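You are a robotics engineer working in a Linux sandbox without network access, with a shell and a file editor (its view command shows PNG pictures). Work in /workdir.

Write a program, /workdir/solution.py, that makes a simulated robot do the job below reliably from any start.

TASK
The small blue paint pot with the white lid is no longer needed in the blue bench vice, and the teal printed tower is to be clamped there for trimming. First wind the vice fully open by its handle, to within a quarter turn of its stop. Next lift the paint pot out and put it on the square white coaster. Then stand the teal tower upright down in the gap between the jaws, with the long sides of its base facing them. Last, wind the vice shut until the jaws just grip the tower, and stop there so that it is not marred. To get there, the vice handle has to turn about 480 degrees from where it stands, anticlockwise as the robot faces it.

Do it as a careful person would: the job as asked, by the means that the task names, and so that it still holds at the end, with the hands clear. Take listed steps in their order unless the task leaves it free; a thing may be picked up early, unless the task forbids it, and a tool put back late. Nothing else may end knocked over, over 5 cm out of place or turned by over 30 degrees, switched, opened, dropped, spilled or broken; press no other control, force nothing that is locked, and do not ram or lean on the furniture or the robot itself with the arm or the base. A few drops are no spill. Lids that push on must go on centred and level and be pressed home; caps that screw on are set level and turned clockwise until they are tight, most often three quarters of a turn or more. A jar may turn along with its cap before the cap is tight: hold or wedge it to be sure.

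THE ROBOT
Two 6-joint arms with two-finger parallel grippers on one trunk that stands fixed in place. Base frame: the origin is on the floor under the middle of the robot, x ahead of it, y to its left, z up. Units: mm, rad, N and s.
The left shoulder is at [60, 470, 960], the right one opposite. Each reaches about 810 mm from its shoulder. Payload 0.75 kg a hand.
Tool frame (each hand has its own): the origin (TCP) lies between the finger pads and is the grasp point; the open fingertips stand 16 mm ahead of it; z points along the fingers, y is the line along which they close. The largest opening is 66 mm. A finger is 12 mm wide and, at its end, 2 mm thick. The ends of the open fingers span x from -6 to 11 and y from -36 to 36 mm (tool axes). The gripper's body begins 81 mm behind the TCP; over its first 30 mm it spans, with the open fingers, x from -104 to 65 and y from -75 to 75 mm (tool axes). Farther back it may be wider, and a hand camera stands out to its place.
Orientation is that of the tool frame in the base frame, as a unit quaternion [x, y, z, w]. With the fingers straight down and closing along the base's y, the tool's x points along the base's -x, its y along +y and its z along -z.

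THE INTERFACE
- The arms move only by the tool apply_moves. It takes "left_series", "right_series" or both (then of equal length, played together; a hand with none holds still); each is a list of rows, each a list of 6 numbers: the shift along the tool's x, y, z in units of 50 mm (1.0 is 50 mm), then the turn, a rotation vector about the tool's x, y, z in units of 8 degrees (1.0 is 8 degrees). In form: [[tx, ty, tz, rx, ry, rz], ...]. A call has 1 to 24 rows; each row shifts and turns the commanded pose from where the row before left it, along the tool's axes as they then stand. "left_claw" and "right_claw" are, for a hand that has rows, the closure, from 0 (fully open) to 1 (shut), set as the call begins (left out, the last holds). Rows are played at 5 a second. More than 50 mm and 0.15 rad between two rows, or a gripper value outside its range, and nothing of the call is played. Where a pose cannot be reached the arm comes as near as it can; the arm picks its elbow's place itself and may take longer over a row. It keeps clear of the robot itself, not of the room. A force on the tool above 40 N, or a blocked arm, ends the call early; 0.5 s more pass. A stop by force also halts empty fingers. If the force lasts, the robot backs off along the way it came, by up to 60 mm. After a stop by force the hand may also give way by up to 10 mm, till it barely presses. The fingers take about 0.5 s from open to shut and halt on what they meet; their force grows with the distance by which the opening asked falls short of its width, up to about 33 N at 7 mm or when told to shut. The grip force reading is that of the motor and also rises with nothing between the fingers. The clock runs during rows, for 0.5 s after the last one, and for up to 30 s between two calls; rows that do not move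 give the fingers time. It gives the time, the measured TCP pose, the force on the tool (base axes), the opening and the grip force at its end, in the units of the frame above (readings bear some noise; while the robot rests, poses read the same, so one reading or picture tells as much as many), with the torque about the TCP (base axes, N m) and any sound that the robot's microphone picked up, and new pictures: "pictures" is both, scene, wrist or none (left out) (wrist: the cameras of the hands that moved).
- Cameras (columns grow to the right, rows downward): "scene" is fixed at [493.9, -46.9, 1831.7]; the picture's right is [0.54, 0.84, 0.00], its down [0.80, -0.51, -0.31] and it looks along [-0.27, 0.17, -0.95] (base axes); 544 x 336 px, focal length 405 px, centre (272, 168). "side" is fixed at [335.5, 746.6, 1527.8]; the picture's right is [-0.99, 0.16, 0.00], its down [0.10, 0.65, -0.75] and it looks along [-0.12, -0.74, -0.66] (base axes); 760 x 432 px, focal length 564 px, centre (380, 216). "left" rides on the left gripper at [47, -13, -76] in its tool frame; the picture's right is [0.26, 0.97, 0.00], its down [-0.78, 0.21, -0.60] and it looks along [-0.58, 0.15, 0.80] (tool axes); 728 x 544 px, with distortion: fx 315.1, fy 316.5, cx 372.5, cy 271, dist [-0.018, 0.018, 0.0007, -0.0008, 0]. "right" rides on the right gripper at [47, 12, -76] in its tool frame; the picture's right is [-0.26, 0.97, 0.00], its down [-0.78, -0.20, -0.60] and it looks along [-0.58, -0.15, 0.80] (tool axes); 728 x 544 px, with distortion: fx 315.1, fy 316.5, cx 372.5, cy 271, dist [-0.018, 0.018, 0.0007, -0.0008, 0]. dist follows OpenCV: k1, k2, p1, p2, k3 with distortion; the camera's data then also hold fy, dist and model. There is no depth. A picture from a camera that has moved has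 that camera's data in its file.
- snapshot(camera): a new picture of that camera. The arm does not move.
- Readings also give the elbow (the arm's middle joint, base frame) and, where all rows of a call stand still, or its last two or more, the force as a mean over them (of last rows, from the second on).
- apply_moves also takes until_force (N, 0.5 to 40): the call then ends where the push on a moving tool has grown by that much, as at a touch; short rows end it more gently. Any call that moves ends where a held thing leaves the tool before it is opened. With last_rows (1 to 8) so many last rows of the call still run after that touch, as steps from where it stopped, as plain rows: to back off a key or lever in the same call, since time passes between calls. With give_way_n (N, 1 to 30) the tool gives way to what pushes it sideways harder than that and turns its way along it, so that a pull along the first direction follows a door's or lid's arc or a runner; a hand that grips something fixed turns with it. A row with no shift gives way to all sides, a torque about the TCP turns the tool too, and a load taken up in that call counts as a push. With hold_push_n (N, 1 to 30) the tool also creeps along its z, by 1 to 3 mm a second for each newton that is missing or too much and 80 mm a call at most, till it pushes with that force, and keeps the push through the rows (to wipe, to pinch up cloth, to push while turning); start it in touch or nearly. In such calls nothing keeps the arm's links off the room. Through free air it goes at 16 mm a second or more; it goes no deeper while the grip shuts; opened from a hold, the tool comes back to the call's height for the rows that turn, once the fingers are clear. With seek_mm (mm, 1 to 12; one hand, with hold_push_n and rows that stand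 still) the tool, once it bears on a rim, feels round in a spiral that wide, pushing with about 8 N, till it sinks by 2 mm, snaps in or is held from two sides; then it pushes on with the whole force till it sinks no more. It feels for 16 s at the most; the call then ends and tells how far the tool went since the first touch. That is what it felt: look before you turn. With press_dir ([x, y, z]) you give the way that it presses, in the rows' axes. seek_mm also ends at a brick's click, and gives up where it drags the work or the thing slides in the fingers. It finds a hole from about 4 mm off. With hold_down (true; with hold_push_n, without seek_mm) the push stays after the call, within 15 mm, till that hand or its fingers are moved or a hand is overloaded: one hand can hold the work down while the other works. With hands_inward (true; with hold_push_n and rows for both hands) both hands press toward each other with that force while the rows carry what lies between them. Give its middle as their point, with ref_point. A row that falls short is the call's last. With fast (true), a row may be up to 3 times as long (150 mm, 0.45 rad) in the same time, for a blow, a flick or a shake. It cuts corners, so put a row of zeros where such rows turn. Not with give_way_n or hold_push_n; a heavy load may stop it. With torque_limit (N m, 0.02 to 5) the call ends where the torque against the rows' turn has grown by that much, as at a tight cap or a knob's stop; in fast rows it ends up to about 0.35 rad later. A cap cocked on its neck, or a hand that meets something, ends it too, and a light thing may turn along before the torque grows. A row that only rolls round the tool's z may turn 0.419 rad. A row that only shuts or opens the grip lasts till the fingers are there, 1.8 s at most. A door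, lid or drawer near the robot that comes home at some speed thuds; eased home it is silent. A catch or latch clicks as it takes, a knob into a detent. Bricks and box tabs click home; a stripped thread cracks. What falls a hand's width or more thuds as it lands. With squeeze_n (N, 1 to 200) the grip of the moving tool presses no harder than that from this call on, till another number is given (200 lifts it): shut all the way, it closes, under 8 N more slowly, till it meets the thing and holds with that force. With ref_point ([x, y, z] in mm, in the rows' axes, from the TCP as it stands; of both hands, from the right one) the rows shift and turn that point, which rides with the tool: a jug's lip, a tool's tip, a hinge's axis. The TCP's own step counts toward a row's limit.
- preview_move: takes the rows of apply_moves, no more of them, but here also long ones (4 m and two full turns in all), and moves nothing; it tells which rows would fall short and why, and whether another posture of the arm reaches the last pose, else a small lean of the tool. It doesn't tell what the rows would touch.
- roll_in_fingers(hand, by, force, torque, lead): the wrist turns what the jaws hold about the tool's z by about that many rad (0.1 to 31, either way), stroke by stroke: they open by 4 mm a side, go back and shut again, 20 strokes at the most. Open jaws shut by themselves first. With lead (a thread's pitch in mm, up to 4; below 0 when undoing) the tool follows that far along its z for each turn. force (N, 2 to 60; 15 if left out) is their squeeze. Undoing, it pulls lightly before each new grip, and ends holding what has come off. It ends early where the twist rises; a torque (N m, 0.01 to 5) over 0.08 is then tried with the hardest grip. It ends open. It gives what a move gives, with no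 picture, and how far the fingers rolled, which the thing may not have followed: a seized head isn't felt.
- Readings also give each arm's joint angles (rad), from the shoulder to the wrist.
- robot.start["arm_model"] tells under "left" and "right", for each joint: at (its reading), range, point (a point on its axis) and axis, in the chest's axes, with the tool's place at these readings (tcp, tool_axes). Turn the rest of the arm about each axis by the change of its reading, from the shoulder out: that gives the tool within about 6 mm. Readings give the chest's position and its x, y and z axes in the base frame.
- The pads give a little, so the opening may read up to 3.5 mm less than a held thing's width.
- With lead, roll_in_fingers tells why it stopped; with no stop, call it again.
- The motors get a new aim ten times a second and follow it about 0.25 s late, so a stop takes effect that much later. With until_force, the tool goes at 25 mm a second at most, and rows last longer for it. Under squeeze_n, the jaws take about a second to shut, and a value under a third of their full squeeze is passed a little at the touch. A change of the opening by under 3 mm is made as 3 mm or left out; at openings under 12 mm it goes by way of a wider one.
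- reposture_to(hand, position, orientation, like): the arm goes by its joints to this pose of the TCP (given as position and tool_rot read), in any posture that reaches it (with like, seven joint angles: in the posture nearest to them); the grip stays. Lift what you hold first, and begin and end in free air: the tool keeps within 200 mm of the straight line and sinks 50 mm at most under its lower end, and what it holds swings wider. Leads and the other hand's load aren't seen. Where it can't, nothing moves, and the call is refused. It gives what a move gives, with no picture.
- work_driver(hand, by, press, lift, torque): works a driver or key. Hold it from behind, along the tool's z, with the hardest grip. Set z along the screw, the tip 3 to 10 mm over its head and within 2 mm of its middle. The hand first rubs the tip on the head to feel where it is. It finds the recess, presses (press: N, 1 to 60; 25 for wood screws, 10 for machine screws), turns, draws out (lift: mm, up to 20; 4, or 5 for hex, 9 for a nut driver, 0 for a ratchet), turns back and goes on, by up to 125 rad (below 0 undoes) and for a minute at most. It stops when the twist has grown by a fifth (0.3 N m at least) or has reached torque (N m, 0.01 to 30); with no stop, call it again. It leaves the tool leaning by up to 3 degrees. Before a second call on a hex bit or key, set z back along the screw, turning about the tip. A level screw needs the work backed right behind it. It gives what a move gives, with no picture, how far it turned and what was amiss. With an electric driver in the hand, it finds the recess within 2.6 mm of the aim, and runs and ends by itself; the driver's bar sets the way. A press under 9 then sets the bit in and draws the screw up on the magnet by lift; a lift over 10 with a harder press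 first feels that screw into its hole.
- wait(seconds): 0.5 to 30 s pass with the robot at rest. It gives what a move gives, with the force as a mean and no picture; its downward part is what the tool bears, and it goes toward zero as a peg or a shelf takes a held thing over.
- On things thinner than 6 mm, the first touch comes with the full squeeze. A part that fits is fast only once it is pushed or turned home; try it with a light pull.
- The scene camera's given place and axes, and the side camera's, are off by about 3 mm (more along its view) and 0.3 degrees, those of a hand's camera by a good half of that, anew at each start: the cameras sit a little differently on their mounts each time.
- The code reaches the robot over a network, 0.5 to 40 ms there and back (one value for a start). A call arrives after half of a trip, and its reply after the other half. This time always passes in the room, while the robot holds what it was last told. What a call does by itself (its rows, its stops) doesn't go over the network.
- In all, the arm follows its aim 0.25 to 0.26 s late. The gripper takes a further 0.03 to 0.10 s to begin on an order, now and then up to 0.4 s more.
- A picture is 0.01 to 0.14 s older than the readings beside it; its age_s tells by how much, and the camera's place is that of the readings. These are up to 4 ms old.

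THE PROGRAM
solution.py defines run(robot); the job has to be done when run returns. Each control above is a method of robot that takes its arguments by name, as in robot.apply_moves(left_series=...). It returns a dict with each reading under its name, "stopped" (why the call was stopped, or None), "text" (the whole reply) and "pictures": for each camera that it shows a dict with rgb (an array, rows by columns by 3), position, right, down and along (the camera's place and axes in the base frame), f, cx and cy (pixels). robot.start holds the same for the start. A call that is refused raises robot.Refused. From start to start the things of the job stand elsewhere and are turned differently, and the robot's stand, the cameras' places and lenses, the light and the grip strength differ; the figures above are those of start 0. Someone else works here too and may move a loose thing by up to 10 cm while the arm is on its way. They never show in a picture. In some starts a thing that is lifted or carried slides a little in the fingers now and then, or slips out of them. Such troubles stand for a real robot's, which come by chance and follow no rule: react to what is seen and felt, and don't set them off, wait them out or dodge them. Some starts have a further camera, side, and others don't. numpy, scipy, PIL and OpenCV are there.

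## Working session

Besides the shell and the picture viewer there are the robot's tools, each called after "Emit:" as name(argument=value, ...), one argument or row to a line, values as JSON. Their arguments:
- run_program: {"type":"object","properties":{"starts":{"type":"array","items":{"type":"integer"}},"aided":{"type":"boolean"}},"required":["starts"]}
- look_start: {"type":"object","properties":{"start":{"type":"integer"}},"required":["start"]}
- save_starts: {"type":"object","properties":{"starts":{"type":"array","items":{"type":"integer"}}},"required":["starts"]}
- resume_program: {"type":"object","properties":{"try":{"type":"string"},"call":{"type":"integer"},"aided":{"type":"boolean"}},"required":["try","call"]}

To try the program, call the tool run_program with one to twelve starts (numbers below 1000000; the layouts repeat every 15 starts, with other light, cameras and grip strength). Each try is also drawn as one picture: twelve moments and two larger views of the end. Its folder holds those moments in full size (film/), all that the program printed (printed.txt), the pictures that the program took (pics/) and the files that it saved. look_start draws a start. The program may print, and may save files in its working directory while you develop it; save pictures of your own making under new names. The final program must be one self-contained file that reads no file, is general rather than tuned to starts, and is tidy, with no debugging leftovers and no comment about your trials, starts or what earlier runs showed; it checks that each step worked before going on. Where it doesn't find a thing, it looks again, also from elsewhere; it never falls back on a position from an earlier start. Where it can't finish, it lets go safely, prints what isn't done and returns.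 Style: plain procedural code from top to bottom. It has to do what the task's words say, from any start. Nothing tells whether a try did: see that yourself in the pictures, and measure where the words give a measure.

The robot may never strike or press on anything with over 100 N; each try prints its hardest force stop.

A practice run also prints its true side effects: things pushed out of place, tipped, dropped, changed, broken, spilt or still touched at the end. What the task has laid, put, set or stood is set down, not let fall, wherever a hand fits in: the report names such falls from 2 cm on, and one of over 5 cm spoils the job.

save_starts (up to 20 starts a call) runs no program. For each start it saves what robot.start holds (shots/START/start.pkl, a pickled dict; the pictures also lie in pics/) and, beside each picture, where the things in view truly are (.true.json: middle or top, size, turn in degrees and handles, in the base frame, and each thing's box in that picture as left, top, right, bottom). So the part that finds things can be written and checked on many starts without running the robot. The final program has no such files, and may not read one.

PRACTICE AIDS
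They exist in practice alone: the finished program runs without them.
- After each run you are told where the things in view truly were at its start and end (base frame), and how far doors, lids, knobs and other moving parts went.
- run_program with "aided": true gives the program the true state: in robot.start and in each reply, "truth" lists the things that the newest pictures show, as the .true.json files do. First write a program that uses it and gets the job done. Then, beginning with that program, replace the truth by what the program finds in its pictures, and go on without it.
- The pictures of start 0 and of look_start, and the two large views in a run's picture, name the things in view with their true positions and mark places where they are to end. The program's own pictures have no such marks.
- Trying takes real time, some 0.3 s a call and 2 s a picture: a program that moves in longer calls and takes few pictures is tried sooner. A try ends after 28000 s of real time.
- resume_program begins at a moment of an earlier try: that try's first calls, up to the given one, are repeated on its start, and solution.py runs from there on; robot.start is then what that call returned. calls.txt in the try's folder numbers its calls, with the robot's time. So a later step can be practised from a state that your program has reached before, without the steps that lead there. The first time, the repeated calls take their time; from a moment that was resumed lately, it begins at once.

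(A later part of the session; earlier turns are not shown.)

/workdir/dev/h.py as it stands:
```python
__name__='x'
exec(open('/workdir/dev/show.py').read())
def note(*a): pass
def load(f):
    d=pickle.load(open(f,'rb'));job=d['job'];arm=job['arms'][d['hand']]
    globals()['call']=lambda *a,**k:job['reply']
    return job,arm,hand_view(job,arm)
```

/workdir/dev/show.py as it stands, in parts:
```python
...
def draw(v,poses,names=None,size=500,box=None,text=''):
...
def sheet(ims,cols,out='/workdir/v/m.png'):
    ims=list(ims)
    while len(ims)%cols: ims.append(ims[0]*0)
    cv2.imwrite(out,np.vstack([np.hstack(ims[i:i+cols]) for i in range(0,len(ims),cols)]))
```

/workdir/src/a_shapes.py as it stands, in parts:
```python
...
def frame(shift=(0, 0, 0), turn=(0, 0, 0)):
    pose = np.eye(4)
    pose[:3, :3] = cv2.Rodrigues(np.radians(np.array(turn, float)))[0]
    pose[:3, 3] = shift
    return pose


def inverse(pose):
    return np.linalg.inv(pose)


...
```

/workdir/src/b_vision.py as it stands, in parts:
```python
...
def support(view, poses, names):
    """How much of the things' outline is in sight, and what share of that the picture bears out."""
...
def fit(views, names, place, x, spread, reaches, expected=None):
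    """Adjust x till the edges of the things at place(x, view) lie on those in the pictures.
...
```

Emit:
run_program(
  starts=[21,23,24,26,27,29],
  aided=true,
)

```text
start 21: the program ran to its end; ended at 346 s after 201 calls; force stops 0; side effects: none; picture: runs/019_start21/film.png
truly, at the start (base frame, mm): vice handle middle [318.0, 77.0, 907.0], turned to 480.0 degrees (shut 0.0, open 2400.0); settled paint pot middle [440.0, 75.0, 994.0], turned -179.0 degrees; blank coaster middle [480.0, 260.0, 863.0], turned -180.0 degrees; stringy test tower middle [480.0, -140.0, 899.0], turned -90.0 degrees; bench vice jaw gap top [425.0, 70.0, 928.0], turned -90.0 degrees; vice jaw middle [419.0, 70.0, 928.0], slid to 8.0 (shut 0.0, open 40.0); sanding block middle [440.0, -510.0, 875.0], turned -180.0 degrees; unpainted vase middle [480.0, -630.0, 925.0], turned -180.0 degrees; tarnished brass gear middle [450.0, -330.0, 867.0], turned -180.0 degrees; polishing tumbler start button middle [609.0, -459.0, 907.0], slid to -0.0 (shut 0.0, open 4.0); polishing tumbler timer dial middle [605.0, -338.0, 911.0], turned to 0.0 degrees (shut 0.0, open 120.0); rough wood offcut middle [480.0, 500.0, 877.0], turned -180.0 degrees; duct tape middle [640.0, -580.0, 884.0], turned -180.0 degrees
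truly, at the end (base frame, mm): vice handle middle [338.0, 71.0, 931.0], turned to 1706.5 degrees (shut 0.0, open 2400.0); settled paint pot middle [480.0, 259.0, 897.0], turned -150.0 degrees; blank coaster middle [480.0, 260.0, 863.0], turned 180.0 degrees; stringy test tower middle [439.0, 68.0, 967.0], turned -90.0 degrees; bench vice jaw gap top [425.0, 70.0, 928.0], turned -90.0 degrees; sanding block middle [440.0, -510.0, 875.0], turned -180.0 degrees; tarnished brass gear middle [450.0, -330.0, 867.0], turned -180.0 degrees; rough wood offcut middle [480.0, 500.0, 877.0], turned -180.0 degrees; unpainted vase middle [480.0, -630.0, 925.0], turned -180.0 degrees
truly, parts that move: vice handle turns from 0 (shut) to 2400 (open) degrees: 480 at the start, 21.6 to 1706.5 on the way, 1706.5 at the end; vice jaw slides from 0 (shut) to 40 (open) mm: 8 at the start, 0.4 to 28.4 on the way, 28.4 at the end; polishing tumbler start button slides from 0 (shut) to 4 (open) mm: -0 at the start, -0 to -0 on the way, -0 at the end; polishing tumbler timer dial turns from 0 (shut) to 120 (open) degrees: 0 at the start, 0 to 0 on the way, 0 at the end; polishing tumbler power switch turns from 0 (shut) to 44 (open) degrees: -0 at the start, -0 to -0 on the way, -0 at the end; drill bench third drawer slides from 0 (shut) to 340 (open) mm: 0 at the start, 0 to 0 on the way, 0 at the end; drill bench second drawer slides from 0 (shut) to 340 (open) mm: 0 at the start, 0 to 0 on the way, 0 at the end; sanding disc turns from 0 (shut) to 360 (open) degrees: -0 at the start, -0 to -0 on the way, -0 at the end
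Done.

start 23: the program ran to its end; ended at 301 s after 172 calls; force stops 0; side effects: none; picture: runs/019_start23/film.png
truly, at the start (base frame, mm): vice handle middle [218.0, 27.0, 907.0], turned to 480.0 degrees (shut 0.0, open 2400.0); settled paint pot middle [340.0, 25.0, 994.0], turned -179.0 degrees; blank coaster middle [380.0, 210.0, 863.0], turned 180.0 degrees; stringy test tower middle [380.0, -190.0, 899.0], turned -90.0 degrees; bench vice jaw gap top [325.0, 20.0, 928.0], turned -90.0 degrees; vice jaw middle [319.0, 20.0, 928.0], slid to 8.0 (shut 0.0, open 40.0); tarnished brass gear middle [350.0, -380.0, 867.0], turned 180.0 degrees; polishing tumbler power switch middle [498.0, -335.0, 910.0], turned to -0.0 degrees (shut 0.0, open 44.0); extrusion offcut middle [550.0, -50.0, 870.0], turned 180.0 degrees; wall hook middle [558.0, -180.0, 868.0], turned -106.0 degrees; pencil middle [540.0, 240.0, 864.0], turned -50.0 degrees; polishing tumbler timer dial middle [505.0, -388.0, 911.0], turned to 0.0 degrees (shut 0.0, open 120.0); rough wood offcut middle [380.0, 450.0, 877.0], turned 180.0 degrees
truly, at the end (base frame, mm): vice handle middle [238.0, 21.0, 931.0], turned to 1705.5 degrees (shut 0.0, open 2400.0); settled paint pot middle [380.0, 209.0, 897.0], turned -160.0 degrees; blank coaster middle [380.0, 210.0, 863.0], turned 180.0 degrees; stringy test tower middle [339.0, 20.0, 967.0], turned -90.0 degrees; bench vice jaw gap top [325.0, 20.0, 928.0], turned -90.0 degrees; tarnished brass gear middle [350.0, -380.0, 867.0], turned 180.0 degrees; rough wood offcut middle [380.0, 450.0, 877.0], turned 180.0 degrees; sanding block middle [340.0, -560.0, 875.0], turned 180.0 degrees; polishing tumbler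 timer dial middle [505.0, -388.0, 911.0], turned to 0.0 degrees (shut 0.0, open 120.0); polishing tumbler power switch middle [498.0, -335.0, 910.0], turned to -0.0 degrees (shut 0.0, open 44.0); polishing tumbler start button middle [509.0, -509.0, 907.0], slid to -0.0 (shut 0.0, open 4.0); unpainted vase middle [380.0, -680.0, 925.0], turned 180.0 degrees; polishing tumbler lid middle [636.0, -420.0, 1006.0], turned to -0.0 degrees (shut 0.0, open 100.0)
truly, parts that move: vice handle turns from 0 (shut) to 2400 (open) degrees: 480 at the start, 31.7 to 1705.5 on the way, 1705.5 at the end; vice jaw slides from 0 (shut) to 40 (open) mm: 8 at the start, 0.5 to 28.4 on the way, 28.4 at the end; polishing tumbler power switch turns from 0 (shut) to 44 (open) degrees: -0 at the start, -0 to -0 on the way, -0 at the end; polishing tumbler timer dial turns from 0 (shut) to 120 (open) degrees: 0 at the start, 0 to 0 on the way, 0 at the end; polishing tumbler start button slides from 0 (shut) to 4 (open) mm: -0 at the start, -0 to -0 on the way, -0 at the end; polishing tumbler lid turns from 0 (shut) to 100 (open) degrees: -0 at the start, -0 to -0 on the way, -0 at the end; drill bench third drawer slides from 0 (shut) to 340 (open) mm: 0 at the start, 0 to 0 on the way, 0 at the end; drill bench second drawer slides from 0 (shut) to 340 (open) mm: 0 at the start, 0 to 0 on the way, 0 at the end
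Done.

start 24: the program ran to its end; ended at 321 s after 191 calls; force stops 2, the hardest at 40 N; side effects: none; picture: runs/019_start24/film.png
truly, at the start (base frame, mm): vice handle middle [268.0, 76.0, 907.0], turned to 480.0 degrees (shut 0.0, open 2400.0); settled paint pot middle [390.0, 75.0, 994.0], turned -179.0 degrees; blank coaster middle [430.0, 260.0, 863.0], turned 180.0 degrees; stringy test tower middle [430.0, -140.0, 899.0], turned -90.0 degrees; vice jaw middle [369.0, 70.0, 928.0], slid to 8.0 (shut 0.0, open 40.0); tarnished brass gear middle [400.0, -330.0, 867.0], turned 180.0 degrees; pencil middle [590.0, 290.0, 864.0], turned -50.0 degrees; extrusion offcut middle [600.0, 0.0, 870.0], turned 180.0 degrees; polishing tumbler power switch middle [548.0, -285.0, 910.0], turned to -0.0 degrees (shut 0.0, open 44.0); rough wood offcut middle [430.0, 500.0, 877.0], turned 180.0 degrees; wall hook middle [609.0, -130.0, 868.0], turned -106.0 degrees; polishing tumbler timer dial middle [555.0, -338.0, 911.0], turned to 0.0 degrees (shut 0.0, open 120.0)
truly, at the end (base frame, mm): vice handle middle [288.0, 71.0, 931.0], turned to 1706.3 degrees (shut 0.0, open 2400.0); settled paint pot middle [429.0, 262.0, 897.0], turned -160.0 degrees; blank coaster middle [430.0, 260.0, 863.0], turned 180.0 degrees; stringy test tower middle [389.0, 70.0, 967.0], turned -90.0 degrees; bench vice jaw gap top [375.0, 70.0, 928.0], turned -90.0 degrees; sanding block middle [390.0, -510.0, 875.0], turned 180.0 degrees; tarnished brass gear middle [400.0, -330.0, 867.0], turned 180.0 degrees; rough wood offcut middle [430.0, 500.0, 877.0], turned 180.0 degrees; unpainted vase middle [430.0, -630.0, 925.0], turned 180.0 degrees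; polishing tumbler timer dial middle [555.0, -338.0, 911.0], turned to 0.0 degrees (shut 0.0, open 120.0); polishing tumbler start button middle [559.0, -459.0, 907.0], slid to -0.0 (shut 0.0, open 4.0); polishing tumbler power switch middle [548.0, -285.0, 910.0], turned to -0.0 degrees (shut 0.0, open 44.0); vice jaw middle [389.0, 70.0, 928.0], slid to 28.4 (shut 0.0, open 40.0)
truly, parts that move: vice handle turns from 0 (shut) to 2400 (open) degrees: 480 at the start, 26.9 to 1706.3 on the way, 1706.3 at the end; vice jaw slides from 0 (shut) to 40 (open) mm: 8 at the start, 0.4 to 28.4 on the way, 28.4 at the end; polishing tumbler power switch turns from 0 (shut) to 44 (open) degrees: -0 at the start, -0 to -0 on the way, -0 at the end; polishing tumbler timer dial turns from 0 (shut) to 120 (open) degrees: 0 at the start, 0 to 0 on the way, 0 at the end; polishing tumbler start button slides from 0 (shut) to 4 (open) mm: -0 at the start, -0 to -0 on the way, -0 at the end; drill bench third drawer slides from 0 (shut) to 340 (open) mm: 0 at the start, 0 to 0 on the way, 0 at the end; drill bench second drawer slides from 0 (shut) to 340 (open) mm: 0 at the start, 0 to 0 on the way, 0 at the end; sanding disc turns from 0 (shut) to 360 (open) degrees: -0 at the start, -0 to -0 on the way, -0 at the end
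Done.

start 26: the program ran to its end; ended at 326 s after 185 calls; force stops 0; side effects: none; picture: runs/019_start26/film.png
truly, at the start (base frame, mm): vice handle middle [218.0, 77.0, 907.0], turned to 480.0 degrees (shut 0.0, open 2400.0); settled paint pot middle [340.0, 75.0, 994.0], turned -179.0 degrees; blank coaster middle [380.0, 260.0, 863.0], turned -180.0 degrees; stringy test tower middle [380.0, -140.0, 899.0], turned -90.0 degrees; bench vice jaw gap top [325.0, 70.0, 928.0], turned -90.0 degrees; vice jaw middle [319.0, 70.0, 928.0], slid to 8.0 (shut 0.0, open 40.0); pencil middle [540.0, 290.0, 864.0], turned -50.0 degrees; extrusion offcut middle [550.0, 0.0, 870.0], turned -180.0 degrees; tarnished brass gear middle [350.0, -330.0, 867.0], turned -180.0 degrees; polishing tumbler power switch middle [498.0, -285.0, 910.0], turned to -0.0 degrees (shut 0.0, open 44.0); wall hook middle [559.0, -130.0, 868.0], turned -106.0 degrees; polishing tumbler timer dial middle [505.0, -338.0, 911.0], turned to 0.0 degrees (shut 0.0, open 120.0); rough wood offcut middle [380.0, 500.0, 877.0], turned -180.0 degrees
truly, at the end (base frame, mm): vice handle middle [238.0, 71.0, 931.0], turned to 1706.1 degrees (shut 0.0, open 2400.0); settled paint pot middle [383.0, 261.0, 897.0], turned -165.0 degrees; blank coaster middle [380.0, 260.0, 863.0], turned 180.0 degrees; stringy test tower middle [339.0, 68.0, 967.0], turned -90.0 degrees; bench vice jaw gap top [325.0, 70.0, 928.0], turned -90.0 degrees; sanding block middle [340.0, -510.0, 875.0], turned -180.0 degrees; tarnished brass gear middle [350.0, -330.0, 867.0], turned -180.0 degrees; rough wood offcut middle [380.0, 500.0, 877.0], turned -180.0 degrees; unpainted vase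 middle [380.0, -630.0, 925.0], turned -180.0 degrees; polishing tumbler timer dial middle [505.0, -338.0, 911.0], turned to 0.0 degrees (shut 0.0, open 120.0); polishing tumbler start button middle [509.0, -459.0, 907.0], slid to -0.0 (shut 0.0, open 4.0); polishing tumbler power switch middle [498.0, -285.0, 910.0], turned to -0.0 degrees (shut 0.0, open 44.0); polishing tumbler lid middle [636.0, -370.0, 1006.0], turned to -0.0 degrees (shut 0.0, open 100.0); vice jaw middle [339.0, 70.0, 928.0], slid to 28.4 (shut 0.0, open 40.0); pencil middle [540.0, 290.0, 864.0], turned -50.0 degrees; duct tape middle [540.0, -580.0, 884.0], turned -180.0 degrees
truly, parts that move: vice handle turns from 0 (shut) to 2400 (open) degrees: 480 at the start, 28.9 to 1706.1 on the way, 1706.1 at the end; vice jaw slides from 0 (shut) to 40 (open) mm: 8 at the start, 0.5 to 28.4 on the way, 28.4 at the end; polishing tumbler power switch turns from 0 (shut) to 44 (open) degrees: -0 at the start, -0 to -0 on the way, -0 at the end; polishing tumbler timer dial turns from 0 (shut) to 120 (open) degrees: 0 at the start, 0 to 0 on the way, 0 at the end; polishing tumbler start button slides from 0 (shut) to 4 (open) mm: -0 at the start, -0 to -0 on the way, -0 at the end; polishing tumbler lid turns from 0 (shut) to 100 (open) degrees: -0 at the start, -0 to -0 on the way, -0 at the end; drill bench third drawer slides from 0 (shut) to 340 (open) mm: 0 at the start, 0 to 0 on the way, 0 at the end; drill bench second drawer slides from 0 (shut) to 340 (open) mm: 0 at the start, 0 to 0 on the way, 0 at the end
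Done.

start 27: the program ran to its end; ended at 471 s after 212 calls; force stops 0; side effects: none; picture: runs/019_start27/film.png
truly, at the start (base frame, mm): vice handle middle [368.0, 26.0, 907.0], turned to 480.0 degrees (shut 0.0, open 2400.0); settled paint pot middle [490.0, 25.0, 994.0], turned -179.0 degrees; blank coaster middle [530.0, 210.0, 863.0], turned 180.0 degrees; stringy test tower middle [530.0, -190.0, 899.0], turned -90.0 degrees; bench vice jaw gap top [475.0, 20.0, 928.0], turned -90.0 degrees; vice jaw middle [469.0, 20.0, 928.0], slid to 8.0 (shut 0.0, open 40.0); tarnished brass gear middle [500.0, -380.0, 867.0], turned 180.0 degrees
truly, at the end (base frame, mm): vice handle middle [360.0, 8.0, 912.0], turned to 28.8 degrees (shut 0.0, open 2400.0); settled paint pot middle [527.0, -110.0, 891.0], turned -15.0 degrees; blank coaster middle [530.0, 210.0, 863.0], turned 180.0 degrees; stringy test tower middle [530.0, -190.0, 899.0], turned -90.0 degrees; bench vice jaw gap top [475.0, 20.0, 928.0], turned -90.0 degrees; tarnished brass gear middle [500.0, -380.0, 867.0], turned 180.0 degrees; rough wood offcut middle [530.0, 450.0, 877.0], turned 180.0 degrees; sanding block middle [490.0, -560.0, 875.0], turned 180.0 degrees
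truly, parts that move: vice handle turns from 0 (shut) to 2400 (open) degrees: 480 at the start, 28.8 to 480 on the way, 28.8 at the end; vice jaw slides from 0 (shut) to 40 (open) mm: 8 at the start, 0.5 to 8 on the way, 0.5 at the end; polishing tumbler power switch turns from 0 (shut) to 44 (open) degrees: -0 at the start, -0 to -0 on the way, -0 at the end; polishing tumbler timer dial turns from 0 (shut) to 120 (open) degrees: 0 at the start, 0 to 0 on the way, 0 at the end; drill bench second drawer slides from 0 (shut) to 340 (open) mm: 0 at the start, 0 to 0 on the way, 0 at the end; drill bench third drawer slides from 0 (shut) to 340 (open) mm: 0 at the start, 0 to 0 on the way, 0 at the end; sanding disc turns from 0 (shut) to 360 (open) degrees: -0 at the start, -0 to -0 on the way, -0 at the end; polishing tumbler lid turns from 0 (shut) to 100 (open) degrees: -0 at the start, -0 to -0 on the way, -0 at the end
Not done: put the paint pot on the coaster; stand the tower between the jaws; wind the vice shut on the tower; see that the pot is still on the coaster

start 29: the program ran to its end; ended at 365 s after 198 calls; force stops 0; side effects: none; picture: runs/019_start29/film.png
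truly, at the start (base frame, mm): vice handle middle [318.0, -23.0, 907.0], turned to 480.0 degrees (shut 0.0, open 2400.0); settled paint pot middle [440.0, -25.0, 994.0], turned -179.0 degrees; blank coaster middle [480.0, 160.0, 863.0], turned -180.0 degrees; stringy test tower middle [480.0, -240.0, 899.0], turned -90.0 degrees; bench vice jaw gap top [425.0, -30.0, 928.0], turned -90.0 degrees; vice jaw middle [419.0, -30.0, 928.0], slid to 8.0 (shut 0.0, open 40.0); tarnished brass gear middle [450.0, -430.0, 867.0], turned -180.0 degrees; polishing tumbler power switch middle [598.0, -385.0, 910.0], turned to -0.0 degrees (shut 0.0, open 44.0); extrusion offcut middle [650.0, -100.0, 870.0], turned -180.0 degrees; polishing tumbler timer dial middle [605.0, -438.0, 911.0], turned to 0.0 degrees (shut 0.0, open 120.0)
truly, at the end (base frame, mm): vice handle middle [338.0, -29.0, 931.0], turned to 1705.3 degrees (shut 0.0, open 2400.0); settled paint pot middle [477.0, 157.0, 897.0], turned 3.0 degrees; blank coaster middle [480.0, 160.0, 863.0], turned 180.0 degrees; stringy test tower middle [439.0, -29.0, 967.0], turned -90.0 degrees; bench vice jaw gap top [425.0, -30.0, 928.0], turned -90.0 degrees; tarnished brass gear middle [450.0, -430.0, 867.0], turned -180.0 degrees; rough wood offcut middle [480.0, 400.0, 877.0], turned -180.0 degrees; sanding block middle [440.0, -610.0, 875.0], turned -180.0 degrees; polishing tumbler power switch middle [598.0, -385.0, 910.0], turned to -0.0 degrees (shut 0.0, open 44.0); marked wood block middle [450.0, 660.0, 874.0], turned -84.0 degrees; polishing tumbler timer dial middle [605.0, -438.0, 911.0], turned to 0.0 degrees (shut 0.0, open 120.0)
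truly, parts that move: vice handle turns from 0 (shut) to 2400 (open) degrees: 480 at the start, 23.4 to 1705.3 on the way, 1705.3 at the end; vice jaw slides from 0 (shut) to 40 (open) mm: 8 at the start, 0.4 to 28.4 on the way, 28.4 at the end; polishing tumbler power switch turns from 0 (shut) to 44 (open) degrees: -0 at the start, -0 to -0 on the way, -0 at the end; polishing tumbler timer dial turns from 0 (shut) to 120 (open) degrees: 0 at the start, 0 to 0 on the way, 0 at the end; drill bench second drawer slides from 0 (shut) to 340 (open) mm: 0 at the start, 0 to 0 on the way, 0 at the end; drill bench third drawer slides from 0 (shut) to 340 (open) mm: 0 at the start, 0 to 0 on the way, 0 at the end; sanding disc turns from 0 (shut) to 360 (open) degrees: -0 at the start, -0 to -0 on the way, -0 at the end; disc sander power switch turns from 0 (shut) to 44 (open) degrees: -0 at the start, -0 to -0 on the way, -0 at the end
Done.
```

```bash
cd /workdir && python3 sm.py 019 | cut -c1-1100; sed -n '/checkpoint open/,$p' runs/019_start27/log.txt | grep -v " vice \|TRUTH" | cut -c1-150 | head -70
```

```text
== runs/019_start21 Done.
   48.5 knob; 71.5 CP open; 81.8 pick pot 0 12.2 left; 103.2 deliver left 2.1 inf; 140.3 CP pot; 168.0 tower search [  35.3 -210.5   36.7]; 168.0 pick tower 0 10.3 right; 191.1 HELD 0.91 [-0.2, -5.3, -1.5]; 191.1 deliver right 9.2 inf; 230.2 CP tower; 253.2 knob; 300.3 STOP left-tool; 342.2 CP pot
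   vice fits 39, <0.6: 2, median 0.80
== runs/019_start23 Done.
   48.2 knob; 59.1 STOP left-tool; 71.5 CP open; 81.7 pot search [-15.1   6.3 131.1]; 81.7 pick pot 0 4.1 left; 99.5 deliver left 2.4 inf; 130.7 CP pot; 137.3 pick tower 0 0.0 right; 153.1 deliver right 0.0 inf; 191.7 CP tower; 210.9 knob; 297.5 CP pot
   vice fits 30, <0.6: 2, median 0.80
== runs/019_start24 Done.
   51.2 knob; 73.4 CP open; 83.4 pick pot 0 2.5 left; 104.5 deliver left 0.5 inf; 142.1 CP pot; 149.3 pick tower 0 7.4 right; 167.3 deliver right 9.4 inf; 173.2 STOP force; 176.5 STOP force; 211.1 CP tower; 229.8 knob; 231.4 STOP left-tool; 317.4 CP pot
   vice fits 31, <0.6: 2, median 0.78
== runs/019_start26 Done.
   50.7 knob; 73.6 CP open; 84.0 pick pot 0 0.5 left; 105.0 deliver left 0.5 inf; 112.3 HELD 0.71 [0.4, -5.5, -11.6]; 115.6 deliver left 0.0 inf; 118.6 HELD 0.58 [-1.0, 4.4, 5.8]; 124.9 HELD 0.57 [-1.2, 4.4, 5.8]; 142.8 CP pot; 149.6 pick tower 0 2.3 right; 171.9 HELD 0.42 [2.5, -4.9, -2.8]; 171.9 deliver right 1.1 inf; 178.2 HELD 0.48 [2.7, -4.6, -3.9]; 187.2 HELD 0.47 [-0.9, 5.7, -10.1]; 206.7 CP tower; 225.7 knob; 238.0 STOP left-tool; 322.0 CP pot
   vice fits 35, <0.6: 1, median 0.79
== runs/019_start27 he tower between the jaws; wind the vice shut on the tower; see that the pot is still on the coaster
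   50.8 knob; 53.2 STOP left-tool; 76.7 CP open; 86.7 pick pot 0 inf None; 86.7 pick pot 1 21.8 left; 120.8 deliver left inf 16.4; 168.7 HELD 0.71 [6.2, 2.9, -37.7]; 168.7 deliver right 0.0 inf; 214.4 pot search [  29.5 -139.    18.7]; 214.4 pick pot 0 inf None; 214.4 pick pot 1 14.9 right; 238.9 deliver right 8.1 inf; 249.8 HELD 0.55 [-0.9, 1.2, 0.3]; 257.1 HELD 0.53 [-0.8, 1.2, 0.2]; 286.1 pick pot 0 inf None; 286.1 pick pot 1 4.0 right; 322.8 pick pot 0 inf None; 322.8 pick pot 1 4.0 right; 361.4 pick pot 0 inf None; 361.4 pick pot 1 3.8 right; 384.4 deliver right 1.5 inf; 430.6 pick pot 0 inf None; 430.6 pick pot 1 7.0 right
   vice fits 62, <0.6: 10, median 0.76
== runs/019_start29 Done.
   46.6 knob; 48.3 STOP left-tool; 69.7 CP open; 86.2 pick pot 0 21.5 right; 111.0 deliver right inf 20.7; 149.1 HELD 0.77 [3.7, -0.3, -7.1]; 149.1 deliver left 0.0 inf; 193.4 CP pot; 200.9 pick tower 0 0.9 right; 218.4 deliver right 0.0 inf; 247.4 CP tower; 269.2 knob; 360.9 CP pot
   vice fits 32, <0.6: 1, median 0.81
  76.7 checkpoint open
  82.0 view left [-26.3 -73.1  88.   -3.6  49.8   5.8]
  83.0 #18 coaster  seen 174 share 0.99 [-0.8 -0.1 -1.2  0.1  0.2 -0.7]
  85.7 view left [-44.2 -54.6  36.5  -0.1  83.4   2.5]
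  86.7 #20 pot  seen 133 share 0.63 [-12.4   2.8  -0.9   1.6 -11.8  -5.3]
  86.7 in place? pot -51.4 -183.2 95.4 62.3 [ 0.5 -0.  -0.9]
  86.7 pick pot 0 inf None
  86.7 pick pot 1 21.8 left
 103.1 view left [-60.8 -49.5  47.6  33.2  72.9 121.1]
 104.0 #22 pot  seen 156 share 0.97 [ 4.6 -3.1 -0.9 -3.  -8.1  4.1]
 106.6 view left [-60.6 -46.9  53.3  43.2  64.1 107.9]
 107.5 #24 pot  seen 162 share 0.97 [ 0.8 -0.1 -1.   0.1  0.1 -0.1]
 117.4 gripped pot 35.9 [-1.4  1.5 -4.6  0.2  0.5  0.2]
 119.9 view left [-58.5 -44.3  42.7  39.9  69.1 116. ]
 120.8 #26 held pot share 0.87 [-0.7  0.2  1.  -0.  -0.3 -0.1] 35.9 1
 120.8    est [-12.7   3.7 189.3] tilt 55 true [483.0, 23.0, 1050.0] 54 -174.0 [380.  20. 918.]
 120.8 deliver left inf 16.4
 137.8 view left [ -50.7  -52.4   58.8   44.7   33.9 -142.4]
 138.7 #28 held pot share 0.93 [ 0.2  0.4  0.3 -0.2  0.4 -0.1] 35.9 1
 138.7    est [ 26.4 -11.4 208.4] tilt 94 true [521.0, 8.0, 1070.0] 94 166.0 [380.  20. 918.]
 146.4 view right [ 24.9 -53.2  68.4  79.7  56.5 110.6]
 147.3 #30 pot offered [ 0.9 -0.  -1.2  0.2 -0.1  0.2]
 149.7 view right [ 28.9 -49.8  64.5  81.   53.7 110.9]
 150.6 #32 pot offered [ 0.8  0.  -1.7  0.9 -0.3  0. ]
 155.4 gripped pot 38.9 [ 1.2 -0.3  0.2  0.1  0.3 -0.3]
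 167.8 view right [ 31.8 -45.7  59.4  82.2  50.5 111.4]
 168.7 #34 held pot share 0.71 [  6.2   0.3   2.9   0.1 -37.7  -0. ] 38.9 9
 168.7    est [ 23.   -9.8 195.6] tilt 63 true [522.0, 11.0, 1064.0] 94 165.0 [380.  20. 918.]
 168.7 deliver right 0.0 inf
 178.7 view right [ 34.6 -40.2  36.7   8.8  78.8 137. ]
 179.6 #37 held pot share 0.81 [-0.6  0.6  0.6 -0.  -0.1  0.1] 38.9 1
 179.6    est [  31.5 -130.7   98.7] tilt 1 true [527.0, -102.0, 962.0] 38 168.0 [380.  20. 918.]
 187.5 view right [ 34.7 -39.5  45.2   9.5  70.2 135.7]
 188.4 #40 held pot share 0.80 [-0.4  0.1  0.1  0.1 -0.2  0.1] 38.9 1
 188.4    est [  30.5 -130.2   47. ] tilt 0 true [527.0, -101.0, 911.0] 37 168.0 [380.  20. 918.]
 192.2 down [ 0.8  0.7  2.2  0.3 -0.6  0.5] [0.2, 0.0, 4.9]
 205.9 view left [-26.6 -72.   87.2  -0.5  50.2   3.9]
 206.8 #43 coaster  seen 179 share 1.00 [ 1.5 -0.6 -0.1  0.2 -0.3 -0.3]
 213.5 view right [ 37.5 -63.8  70.9  -1.9  57.9  -2.5]
 214.4 #45 pot  seen 118 share 0.15 [-11.7 -19.8  -1.7  -4.6  -2.1   0. ]
 214.4 #46 pot search [  29.5 -139.    18.7]
 214.4 in place? pot -5.2 -328.5 -18.3 87.4 [-0. -0. -1.]
 214.4 pick pot 0 inf None
 214.4 pick pot 1 14.9 right
 225.5 view right [ 27.2 -53.2  69.4  21.4  56.2 119.6]
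 226.4 #49 pot  seen 164 share 0.85 [ 1.3  0.2  0.3  0.1 -0.   0.5]
 228.9 view right [ 28.4 -48.2  68.3  22.5  52.8 118.5]
 229.8 #52 pot  seen 159 share 0.77 [-0.7 -0.2 -0.3 -0.2  0.   0.1]
 235.4 gripped pot 38.9 [ 0.4  2.4 -0.5 -0.1 -0.1  0.4]
 238.0 view right [ 29.9 -47.4  61.4  19.8  59.  123.1]
 238.9 #54 held pot share 0.74 [ 0.1  0.1  0.4 -0.2  0.9  0.5] 38.9 9
 238.9    est [  28.4 -141.4   71.6] tilt 87 true [523.0, -121.0, 931.0] 87 165.0 [380.  20. 918.]
 238.9 deliver right 8.1 inf
 248.8 view right [ 52.6 -51.7  76.5 -75.   45.6  94.9]
 249.8 #57 held pot share 0.55 [-0.9  0.4  1.2 -0.4  0.3  0.1] 38.9 9
 249.8    est [  30.2 -129.3   93.9] tilt 0 true [526.0, -109.0, 956.0] 1 -90.0 [380.  20. 918.]
 256.2 view right [ 52.6 -47.4  79.  -81.3  44.  103.9]
 257.1 #59 held pot share 0.53 [-0.8  0.5  1.2 -0.2  0.2  0.2] 38.9 9
 257.1    est [  30.1 -129.2   46.9] tilt 0 true [526.0, -109.0, 908.0] 0 -91.0 [380.  20. 918.]
 264.9 down [ 0.5  1.2  0.1  0.6 -0.6  0.2] [-0.4, 0.1, 4.6]
 277.7 view left [-27.3 -71.7  86.9  -1.8  50.8   4.2]
 278.6 #61 coaster  seen 176 share 1.00 [-0.3  0.5  0.2 -0.1  0.1 -0. ]
 285.2 view right [ 37.3 -63.8  70.6  -3.   58.   -2.1]
 286.1 #63 pot  seen 132 share 0.87 [ 1.6  2.7 -1.3  0.2 -0.4 -0. ]
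 286.1 in place? pot -2.8 -317.3 -6.8 0.4 [ 1. -0.  0.]
 286.1 pick pot 0 inf None
 286.1 pick pot 1 4.0 right
 296.1 view right [ 21.6 -36.5  40.4  38.1  82.5  90.6]
 297.0 #66 pot  seen 132 share 0.77 [ 1.7 -0.5  1.2 -0.1  0.8  0. ]
 299.6 view right [ 24.1 -34.3  42.3  37.8  78.4  90.9]
```

```bash
cd /workdir && grep -B4 -A3 "STOP.*force on" runs/019_start24/log.txt | cut -c1-170
```

```text
 166.3 view right [ 60.6 -64.6  98.4 -86.4  52.  113.8]
 167.3 #45 held tower share 1.00 [ 0.7 -1.8 -0.7 -0.2 -2.6 -0. ] 41.0 1
 167.3    est [  33.4 -214.1   97.2] tilt 2 true [430.0, -144.0, 958.0] 1 -90.0 [280.  70. 918.]
 167.3 deliver right 9.4 inf
 173.2 STOP right stopped in row 1 (right hand): the force on the tool passed its limit at 40 N (the readings are from after the stop); the commanded pose is now the meas
 176.5 STOP right stopped in row 3 (right hand): the force on the tool passed its limit at 40 N (the readings are from after the stop); the commanded pose is now the meas
 178.7 view right [ 76.2 -29.4  22.7 -64.3  81.7  77.5]
 179.6 #46 vice  seen 38 share 0.84 [ 0.5 -0.8  1.  -0.1 -0.1 -0. ] reach 51
 179.6 #47 vice  seen 38 share 0.82 [-0.8 -0.7  1.9  0.3  0.  -0.3] reach 70
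```

```bash
cd /workdir && python3 - <<'EOF'
import cv2,re,numpy as np
ims=[]
for d,ids in (('019_start27',[20,32,34,37,57]),('019_start26',None),('019_start29',None)):
    if ids is None: ids=[int(m[1]) for m in re.finditer(r'#(\d+) held',open(f'runs/{d}/log.txt').read())]
    ims+=[cv2.imread(f'runs/{d}/n{i:03d}.jpg') for i in ids]
while len(ims)%6: ims.append(ims[0]*0)
cv2.imwrite('v/m.png',np.vstack([np.hstack(ims[i:i+6]) for i in range(0,len(ims),6)]))
EOF
grep -A1 " held " runs/019_start26/log.txt runs/019_start29/log.txt -h | grep -v '^--' | cut -c1-110
```

```text
 105.0 #27 held pot share 0.72 [-0.5  0.3  0.3  0.   0.4  0. ] 37.3 9
 105.0    est [-14.5   4.8 192.4] tilt 55 true [331.0, 75.0, 1053.0] 54 -174.0 [230.  70. 918.]
 112.3 #28 held pot share 0.71 [  0.4   0.1  -5.5  -0.2 -11.6   0.2] 37.0 9
 112.3    est [ 28.9 190.8 101.4] tilt 12 true [378.0, 263.0, 959.0] 7 -179.0 [230.  70. 918.]
 118.6 #29 held pot share 0.58 [-1.   0.3  4.4  0.1  5.8 -0.2] 37.0 9
 118.6    est [ 33.  188.8  99.7] tilt 0 true [382.0, 261.0, 957.0] 5 -164.0 [230.  70. 918.]
 124.9 #31 held pot share 0.57 [-1.2  0.4  4.4  0.1  5.8 -0.2] 37.0 9
 124.9    est [ 34.1 190.   53. ] tilt 1 true [384.0, 262.0, 911.0] 5 -164.0 [230.  70. 918.]
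 171.9 #46 held tower share 0.42 [ 2.5 -0.3 -4.9 -0.1 -2.8  0. ] 40.9 9
 171.9    est [  32.4 -213.6  101.9] tilt 0 true [380.0, -145.0, 958.0] 4 -88.0 [230.  70. 918.]
 178.2 #48 held tower share 0.48 [ 2.7 -0.3 -4.6  0.4 -3.9 -0.2] 40.9 9
 178.2    est [-18.4   1.3 168.2] tilt 0 true [328.0, 69.0, 1025.0] 4 -90.0 [230.  70. 918.]
 187.2 #51 held tower share 0.47 [ -0.9  -1.    5.7   0.2 -10.1  -0.6] 40.9 9
 187.2    est [-19.3   0.3 124.2] tilt 0 true [327.0, 68.0, 981.0] 4 -91.0 [230.  70. 918.]
 238.0 STOP left stopped in row 1 (left hand): the held thing left the tool; the commanded pose is now the mea
 238.0 turn 449 behind 51.5 r 63.2 13.6 [0.4, 5.9, -0.6] [393.7]
  48.3 STOP right stopped in row 4 (right hand): the held thing left the tool; the commanded pose is now the m
  48.3 turn 420 behind -26.7 r 62.1 14.4 [0.3, -3.2, -0.8] [447.8]
 111.0 #24 held pot share 0.89 [0.1 0.1 1.2 0.2 0.2 0.3] 36.8 1
 111.0    est [-11.8   3.5 189.3] tilt 54 true [434.0, -27.0, 1050.0] 54 -175.0 [330. -30. 918.]
 123.1 #26 held pot share 0.85 [ 0.   0.6  0.2 -0.1  0.1  0.2] 36.8 1
 123.1    est [-31.    4.9 197.2] tilt 90 true [414.0, -25.0, 1058.0] 90 -90.0 [330. -30. 918.]
 149.1 #32 held pot share 0.77 [ 3.7 -0.1 -0.3  0.5 -7.1  0.1] 38.8 9
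 149.1    est [-30.9   4.1 194. ] tilt 96 true [416.0, -26.0, 1053.0] 90 -90.0 [330. -30. 918.]
 162.7 #33 held pot share 0.81 [ 0.5 -0.2 -0.9  0.4 -1.3  0. ] 38.8 1
 162.7    est [ 35.4 191.5 105.1] tilt 2 true [480.0, 160.0, 962.0] 7 3.0 [330. -30. 918.]
 170.7 #35 held pot share 0.89 [-0.3  0.6 -0.2  0.1  0.4  0.1] 38.8 9
 170.7    est [ 33.  191.   51.3] tilt 1 true [478.0, 160.0, 908.0] 9 3.0 [330. -30. 918.]
 218.4 #49 held tower share 0.95 [-0.2  0.3 -0.4 -0.1 -0.4 -0.1] 41.0 1
 218.4    est [  34.2 -208.7   96.9] tilt 1 true [479.0, -239.0, 958.0] 1 -90.0 [330. -30. 918.]
 223.8 #52 held tower share 0.87 [-1.1 -0.2  1.1 -0.3  1.7 -0.1] 41.0 1
 223.8    est [-17.9   0.4 169.6] tilt 2 true [426.0, -30.0, 1031.0] 1 -90.0 [330. -30. 918.]
 231.6 #55 held tower share 0.87 [ 0.7  0.1 -0.6 -0.   0.6  0. ] 41.0 1
 231.6    est [-20.5   1.  122.8] tilt 1 true [425.0, -29.0, 983.0] 1 -90.0 [330. -30. 918.]
```

View /workdir/v/m.png

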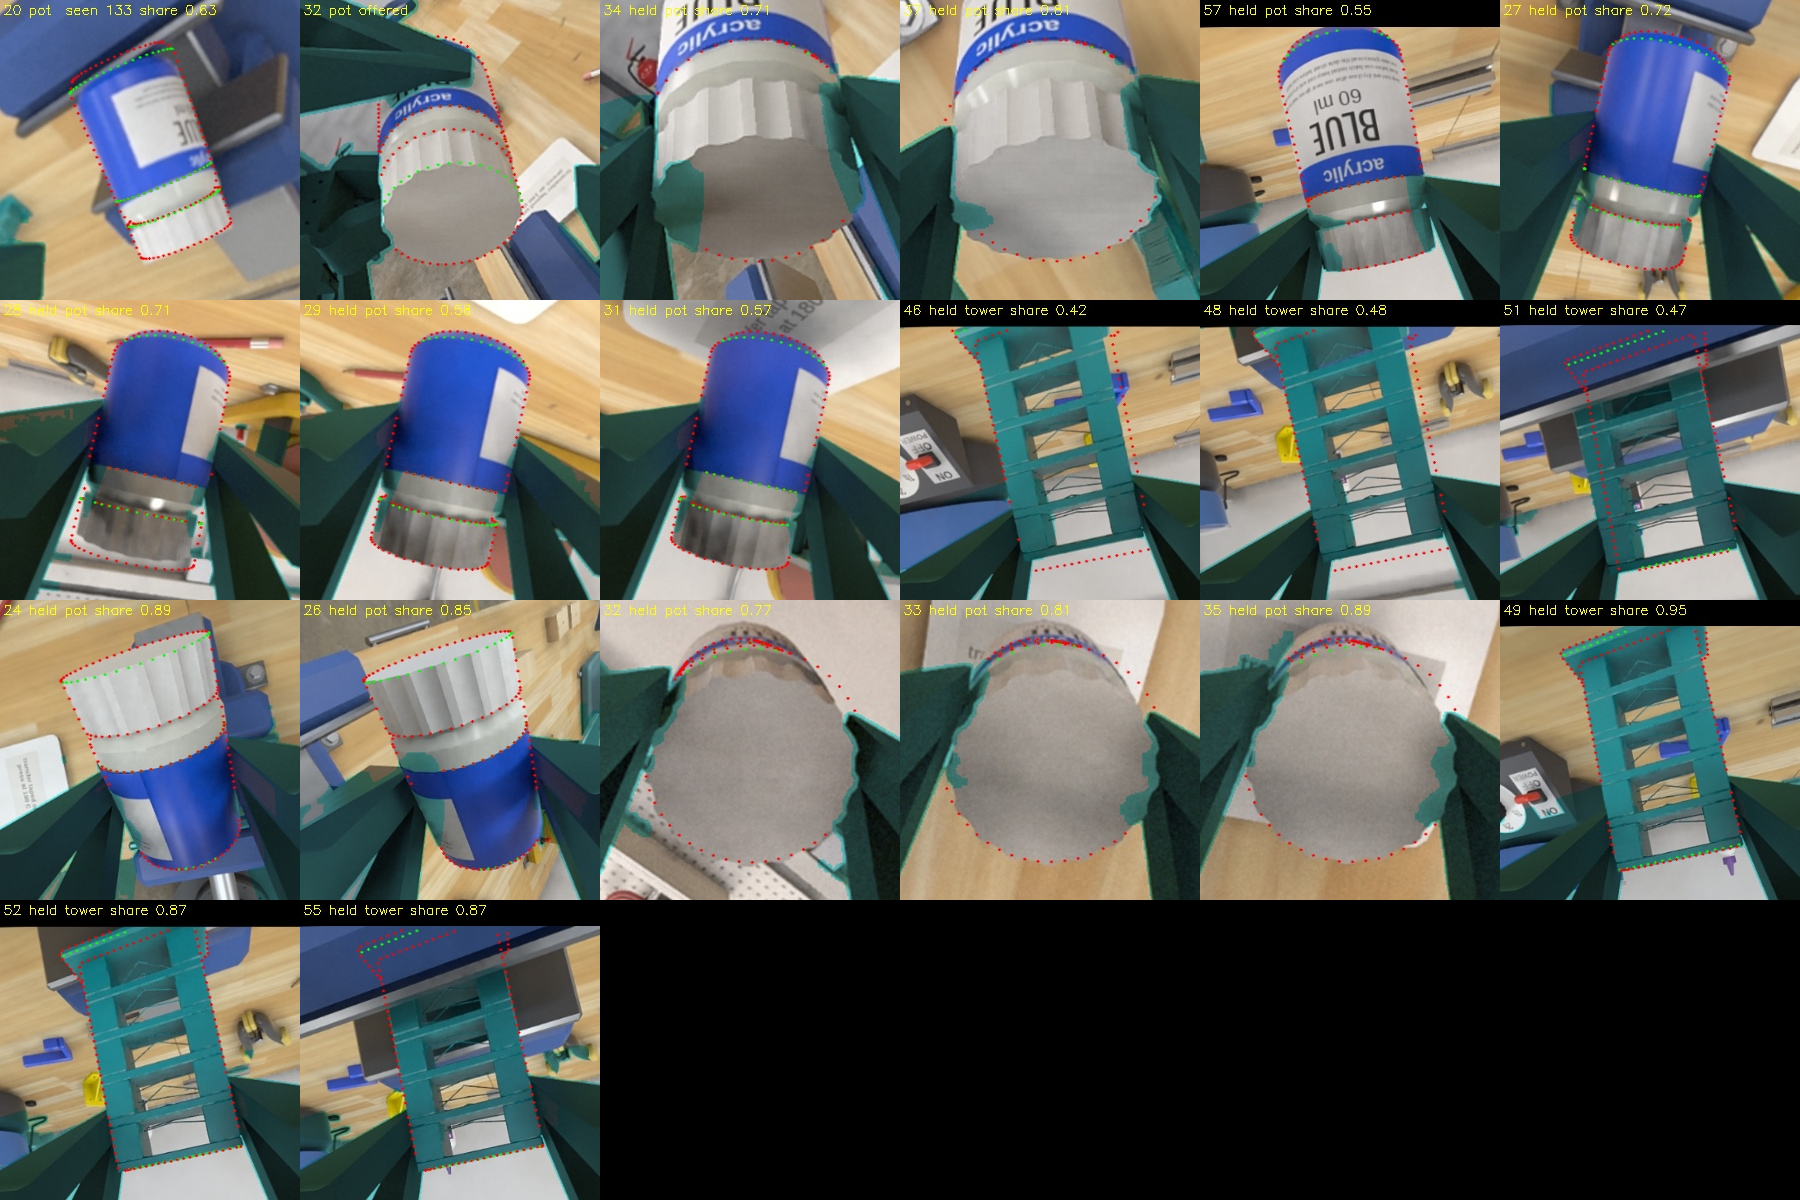

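```bash
cd /workdir && ls runs/01[79]*/held*.pkl | wc -l; python3 - <<'EOF'
import pickle
d=pickle.load(open('runs/019_start26/held046.pkl','rb'))
for t in d['job']['reply']['truth']:
    if 'tower' in t['name'] or 'pot' in t['name']: print(t)
EOF
cat > dev/t17.py <<'EOF'
exec(open('/workdir/dev/h.py').read())
job,arm,v=load(sys.argv[1]);name=arm['held']
to_camera = inverse(v["given"]) @ arm["read"] @ frame(-arm["errors"][6:9]);g=arm['grip'];print(g,arm['errors'])
place=lambda x,_:{name:to_camera@frame(x[:3],x[3:])@g}
rng=np.random.default_rng(0);R=[]
for k in range(60):
    x,_=fit([v],(name,),place,rng.uniform(-1,1,6)*[8,1,8,2,10,2],[12,4,12,6,30,6],(14,10,7,5,3,2.5));R.append((support(v,place(x,v),(name,)),x))
R.sort(key=lambda r:-r[0][1])
for r in R[:6]: print(np.array(r[0]),r[1])
sheet([draw(v,place(np.zeros(6),v),size=700),draw(v,place(R[0][1],v),size=700)],2)
EOF
python3 dev/t17.py runs/019_start26/held046.pkl
```

```text
86
{'name': 'settled paint pot', 'centre': [383.0, 261.0, 897.0], 'size': [40.0, 39.0, 63.0], 'yaw': -165.0, 'tilt': 0, 'foot_top_z': [866.0, 929.0]}
{'name': 'stringy test tower', 'centre': [380.0, -145.0, 958.0], 'size': [50.0, 22.0, 78.0], 'yaw': -88.0, 'tilt': 4, 'foot_top_z': [919.0, 998.0]}
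[[-0.5  -0.01 -0.86 23.95]
 [ 0.    1.   -0.01  0.  ]
 [ 0.86 -0.   -0.5  14.71]
 [ 0.    0.    0.    1.  ]] [-0.46 -0.51  0.69  2.34 -0.32 -0.53  1.27  0.36 -0.77  0.43  1.16 -1.68 -0.01]
[97.5   0.95] [ 3.78 -1.92  0.08 -0.86 -3.86 -0.93]
[97.5   0.95] [ 3.76 -1.92  0.1  -0.82 -3.84 -0.91]
[97.5   0.95] [ 3.77 -1.92  0.09 -0.83 -3.86 -0.91]
[97.5   0.95] [ 3.78 -1.92  0.08 -0.87 -3.85 -0.93]
[100.5    0.94] [ 3.75 -1.92  0.13 -0.81 -3.8  -0.91]
[99.    0.94] [ 3.75 -1.92  0.12 -0.82 -3.8  -0.91]
```

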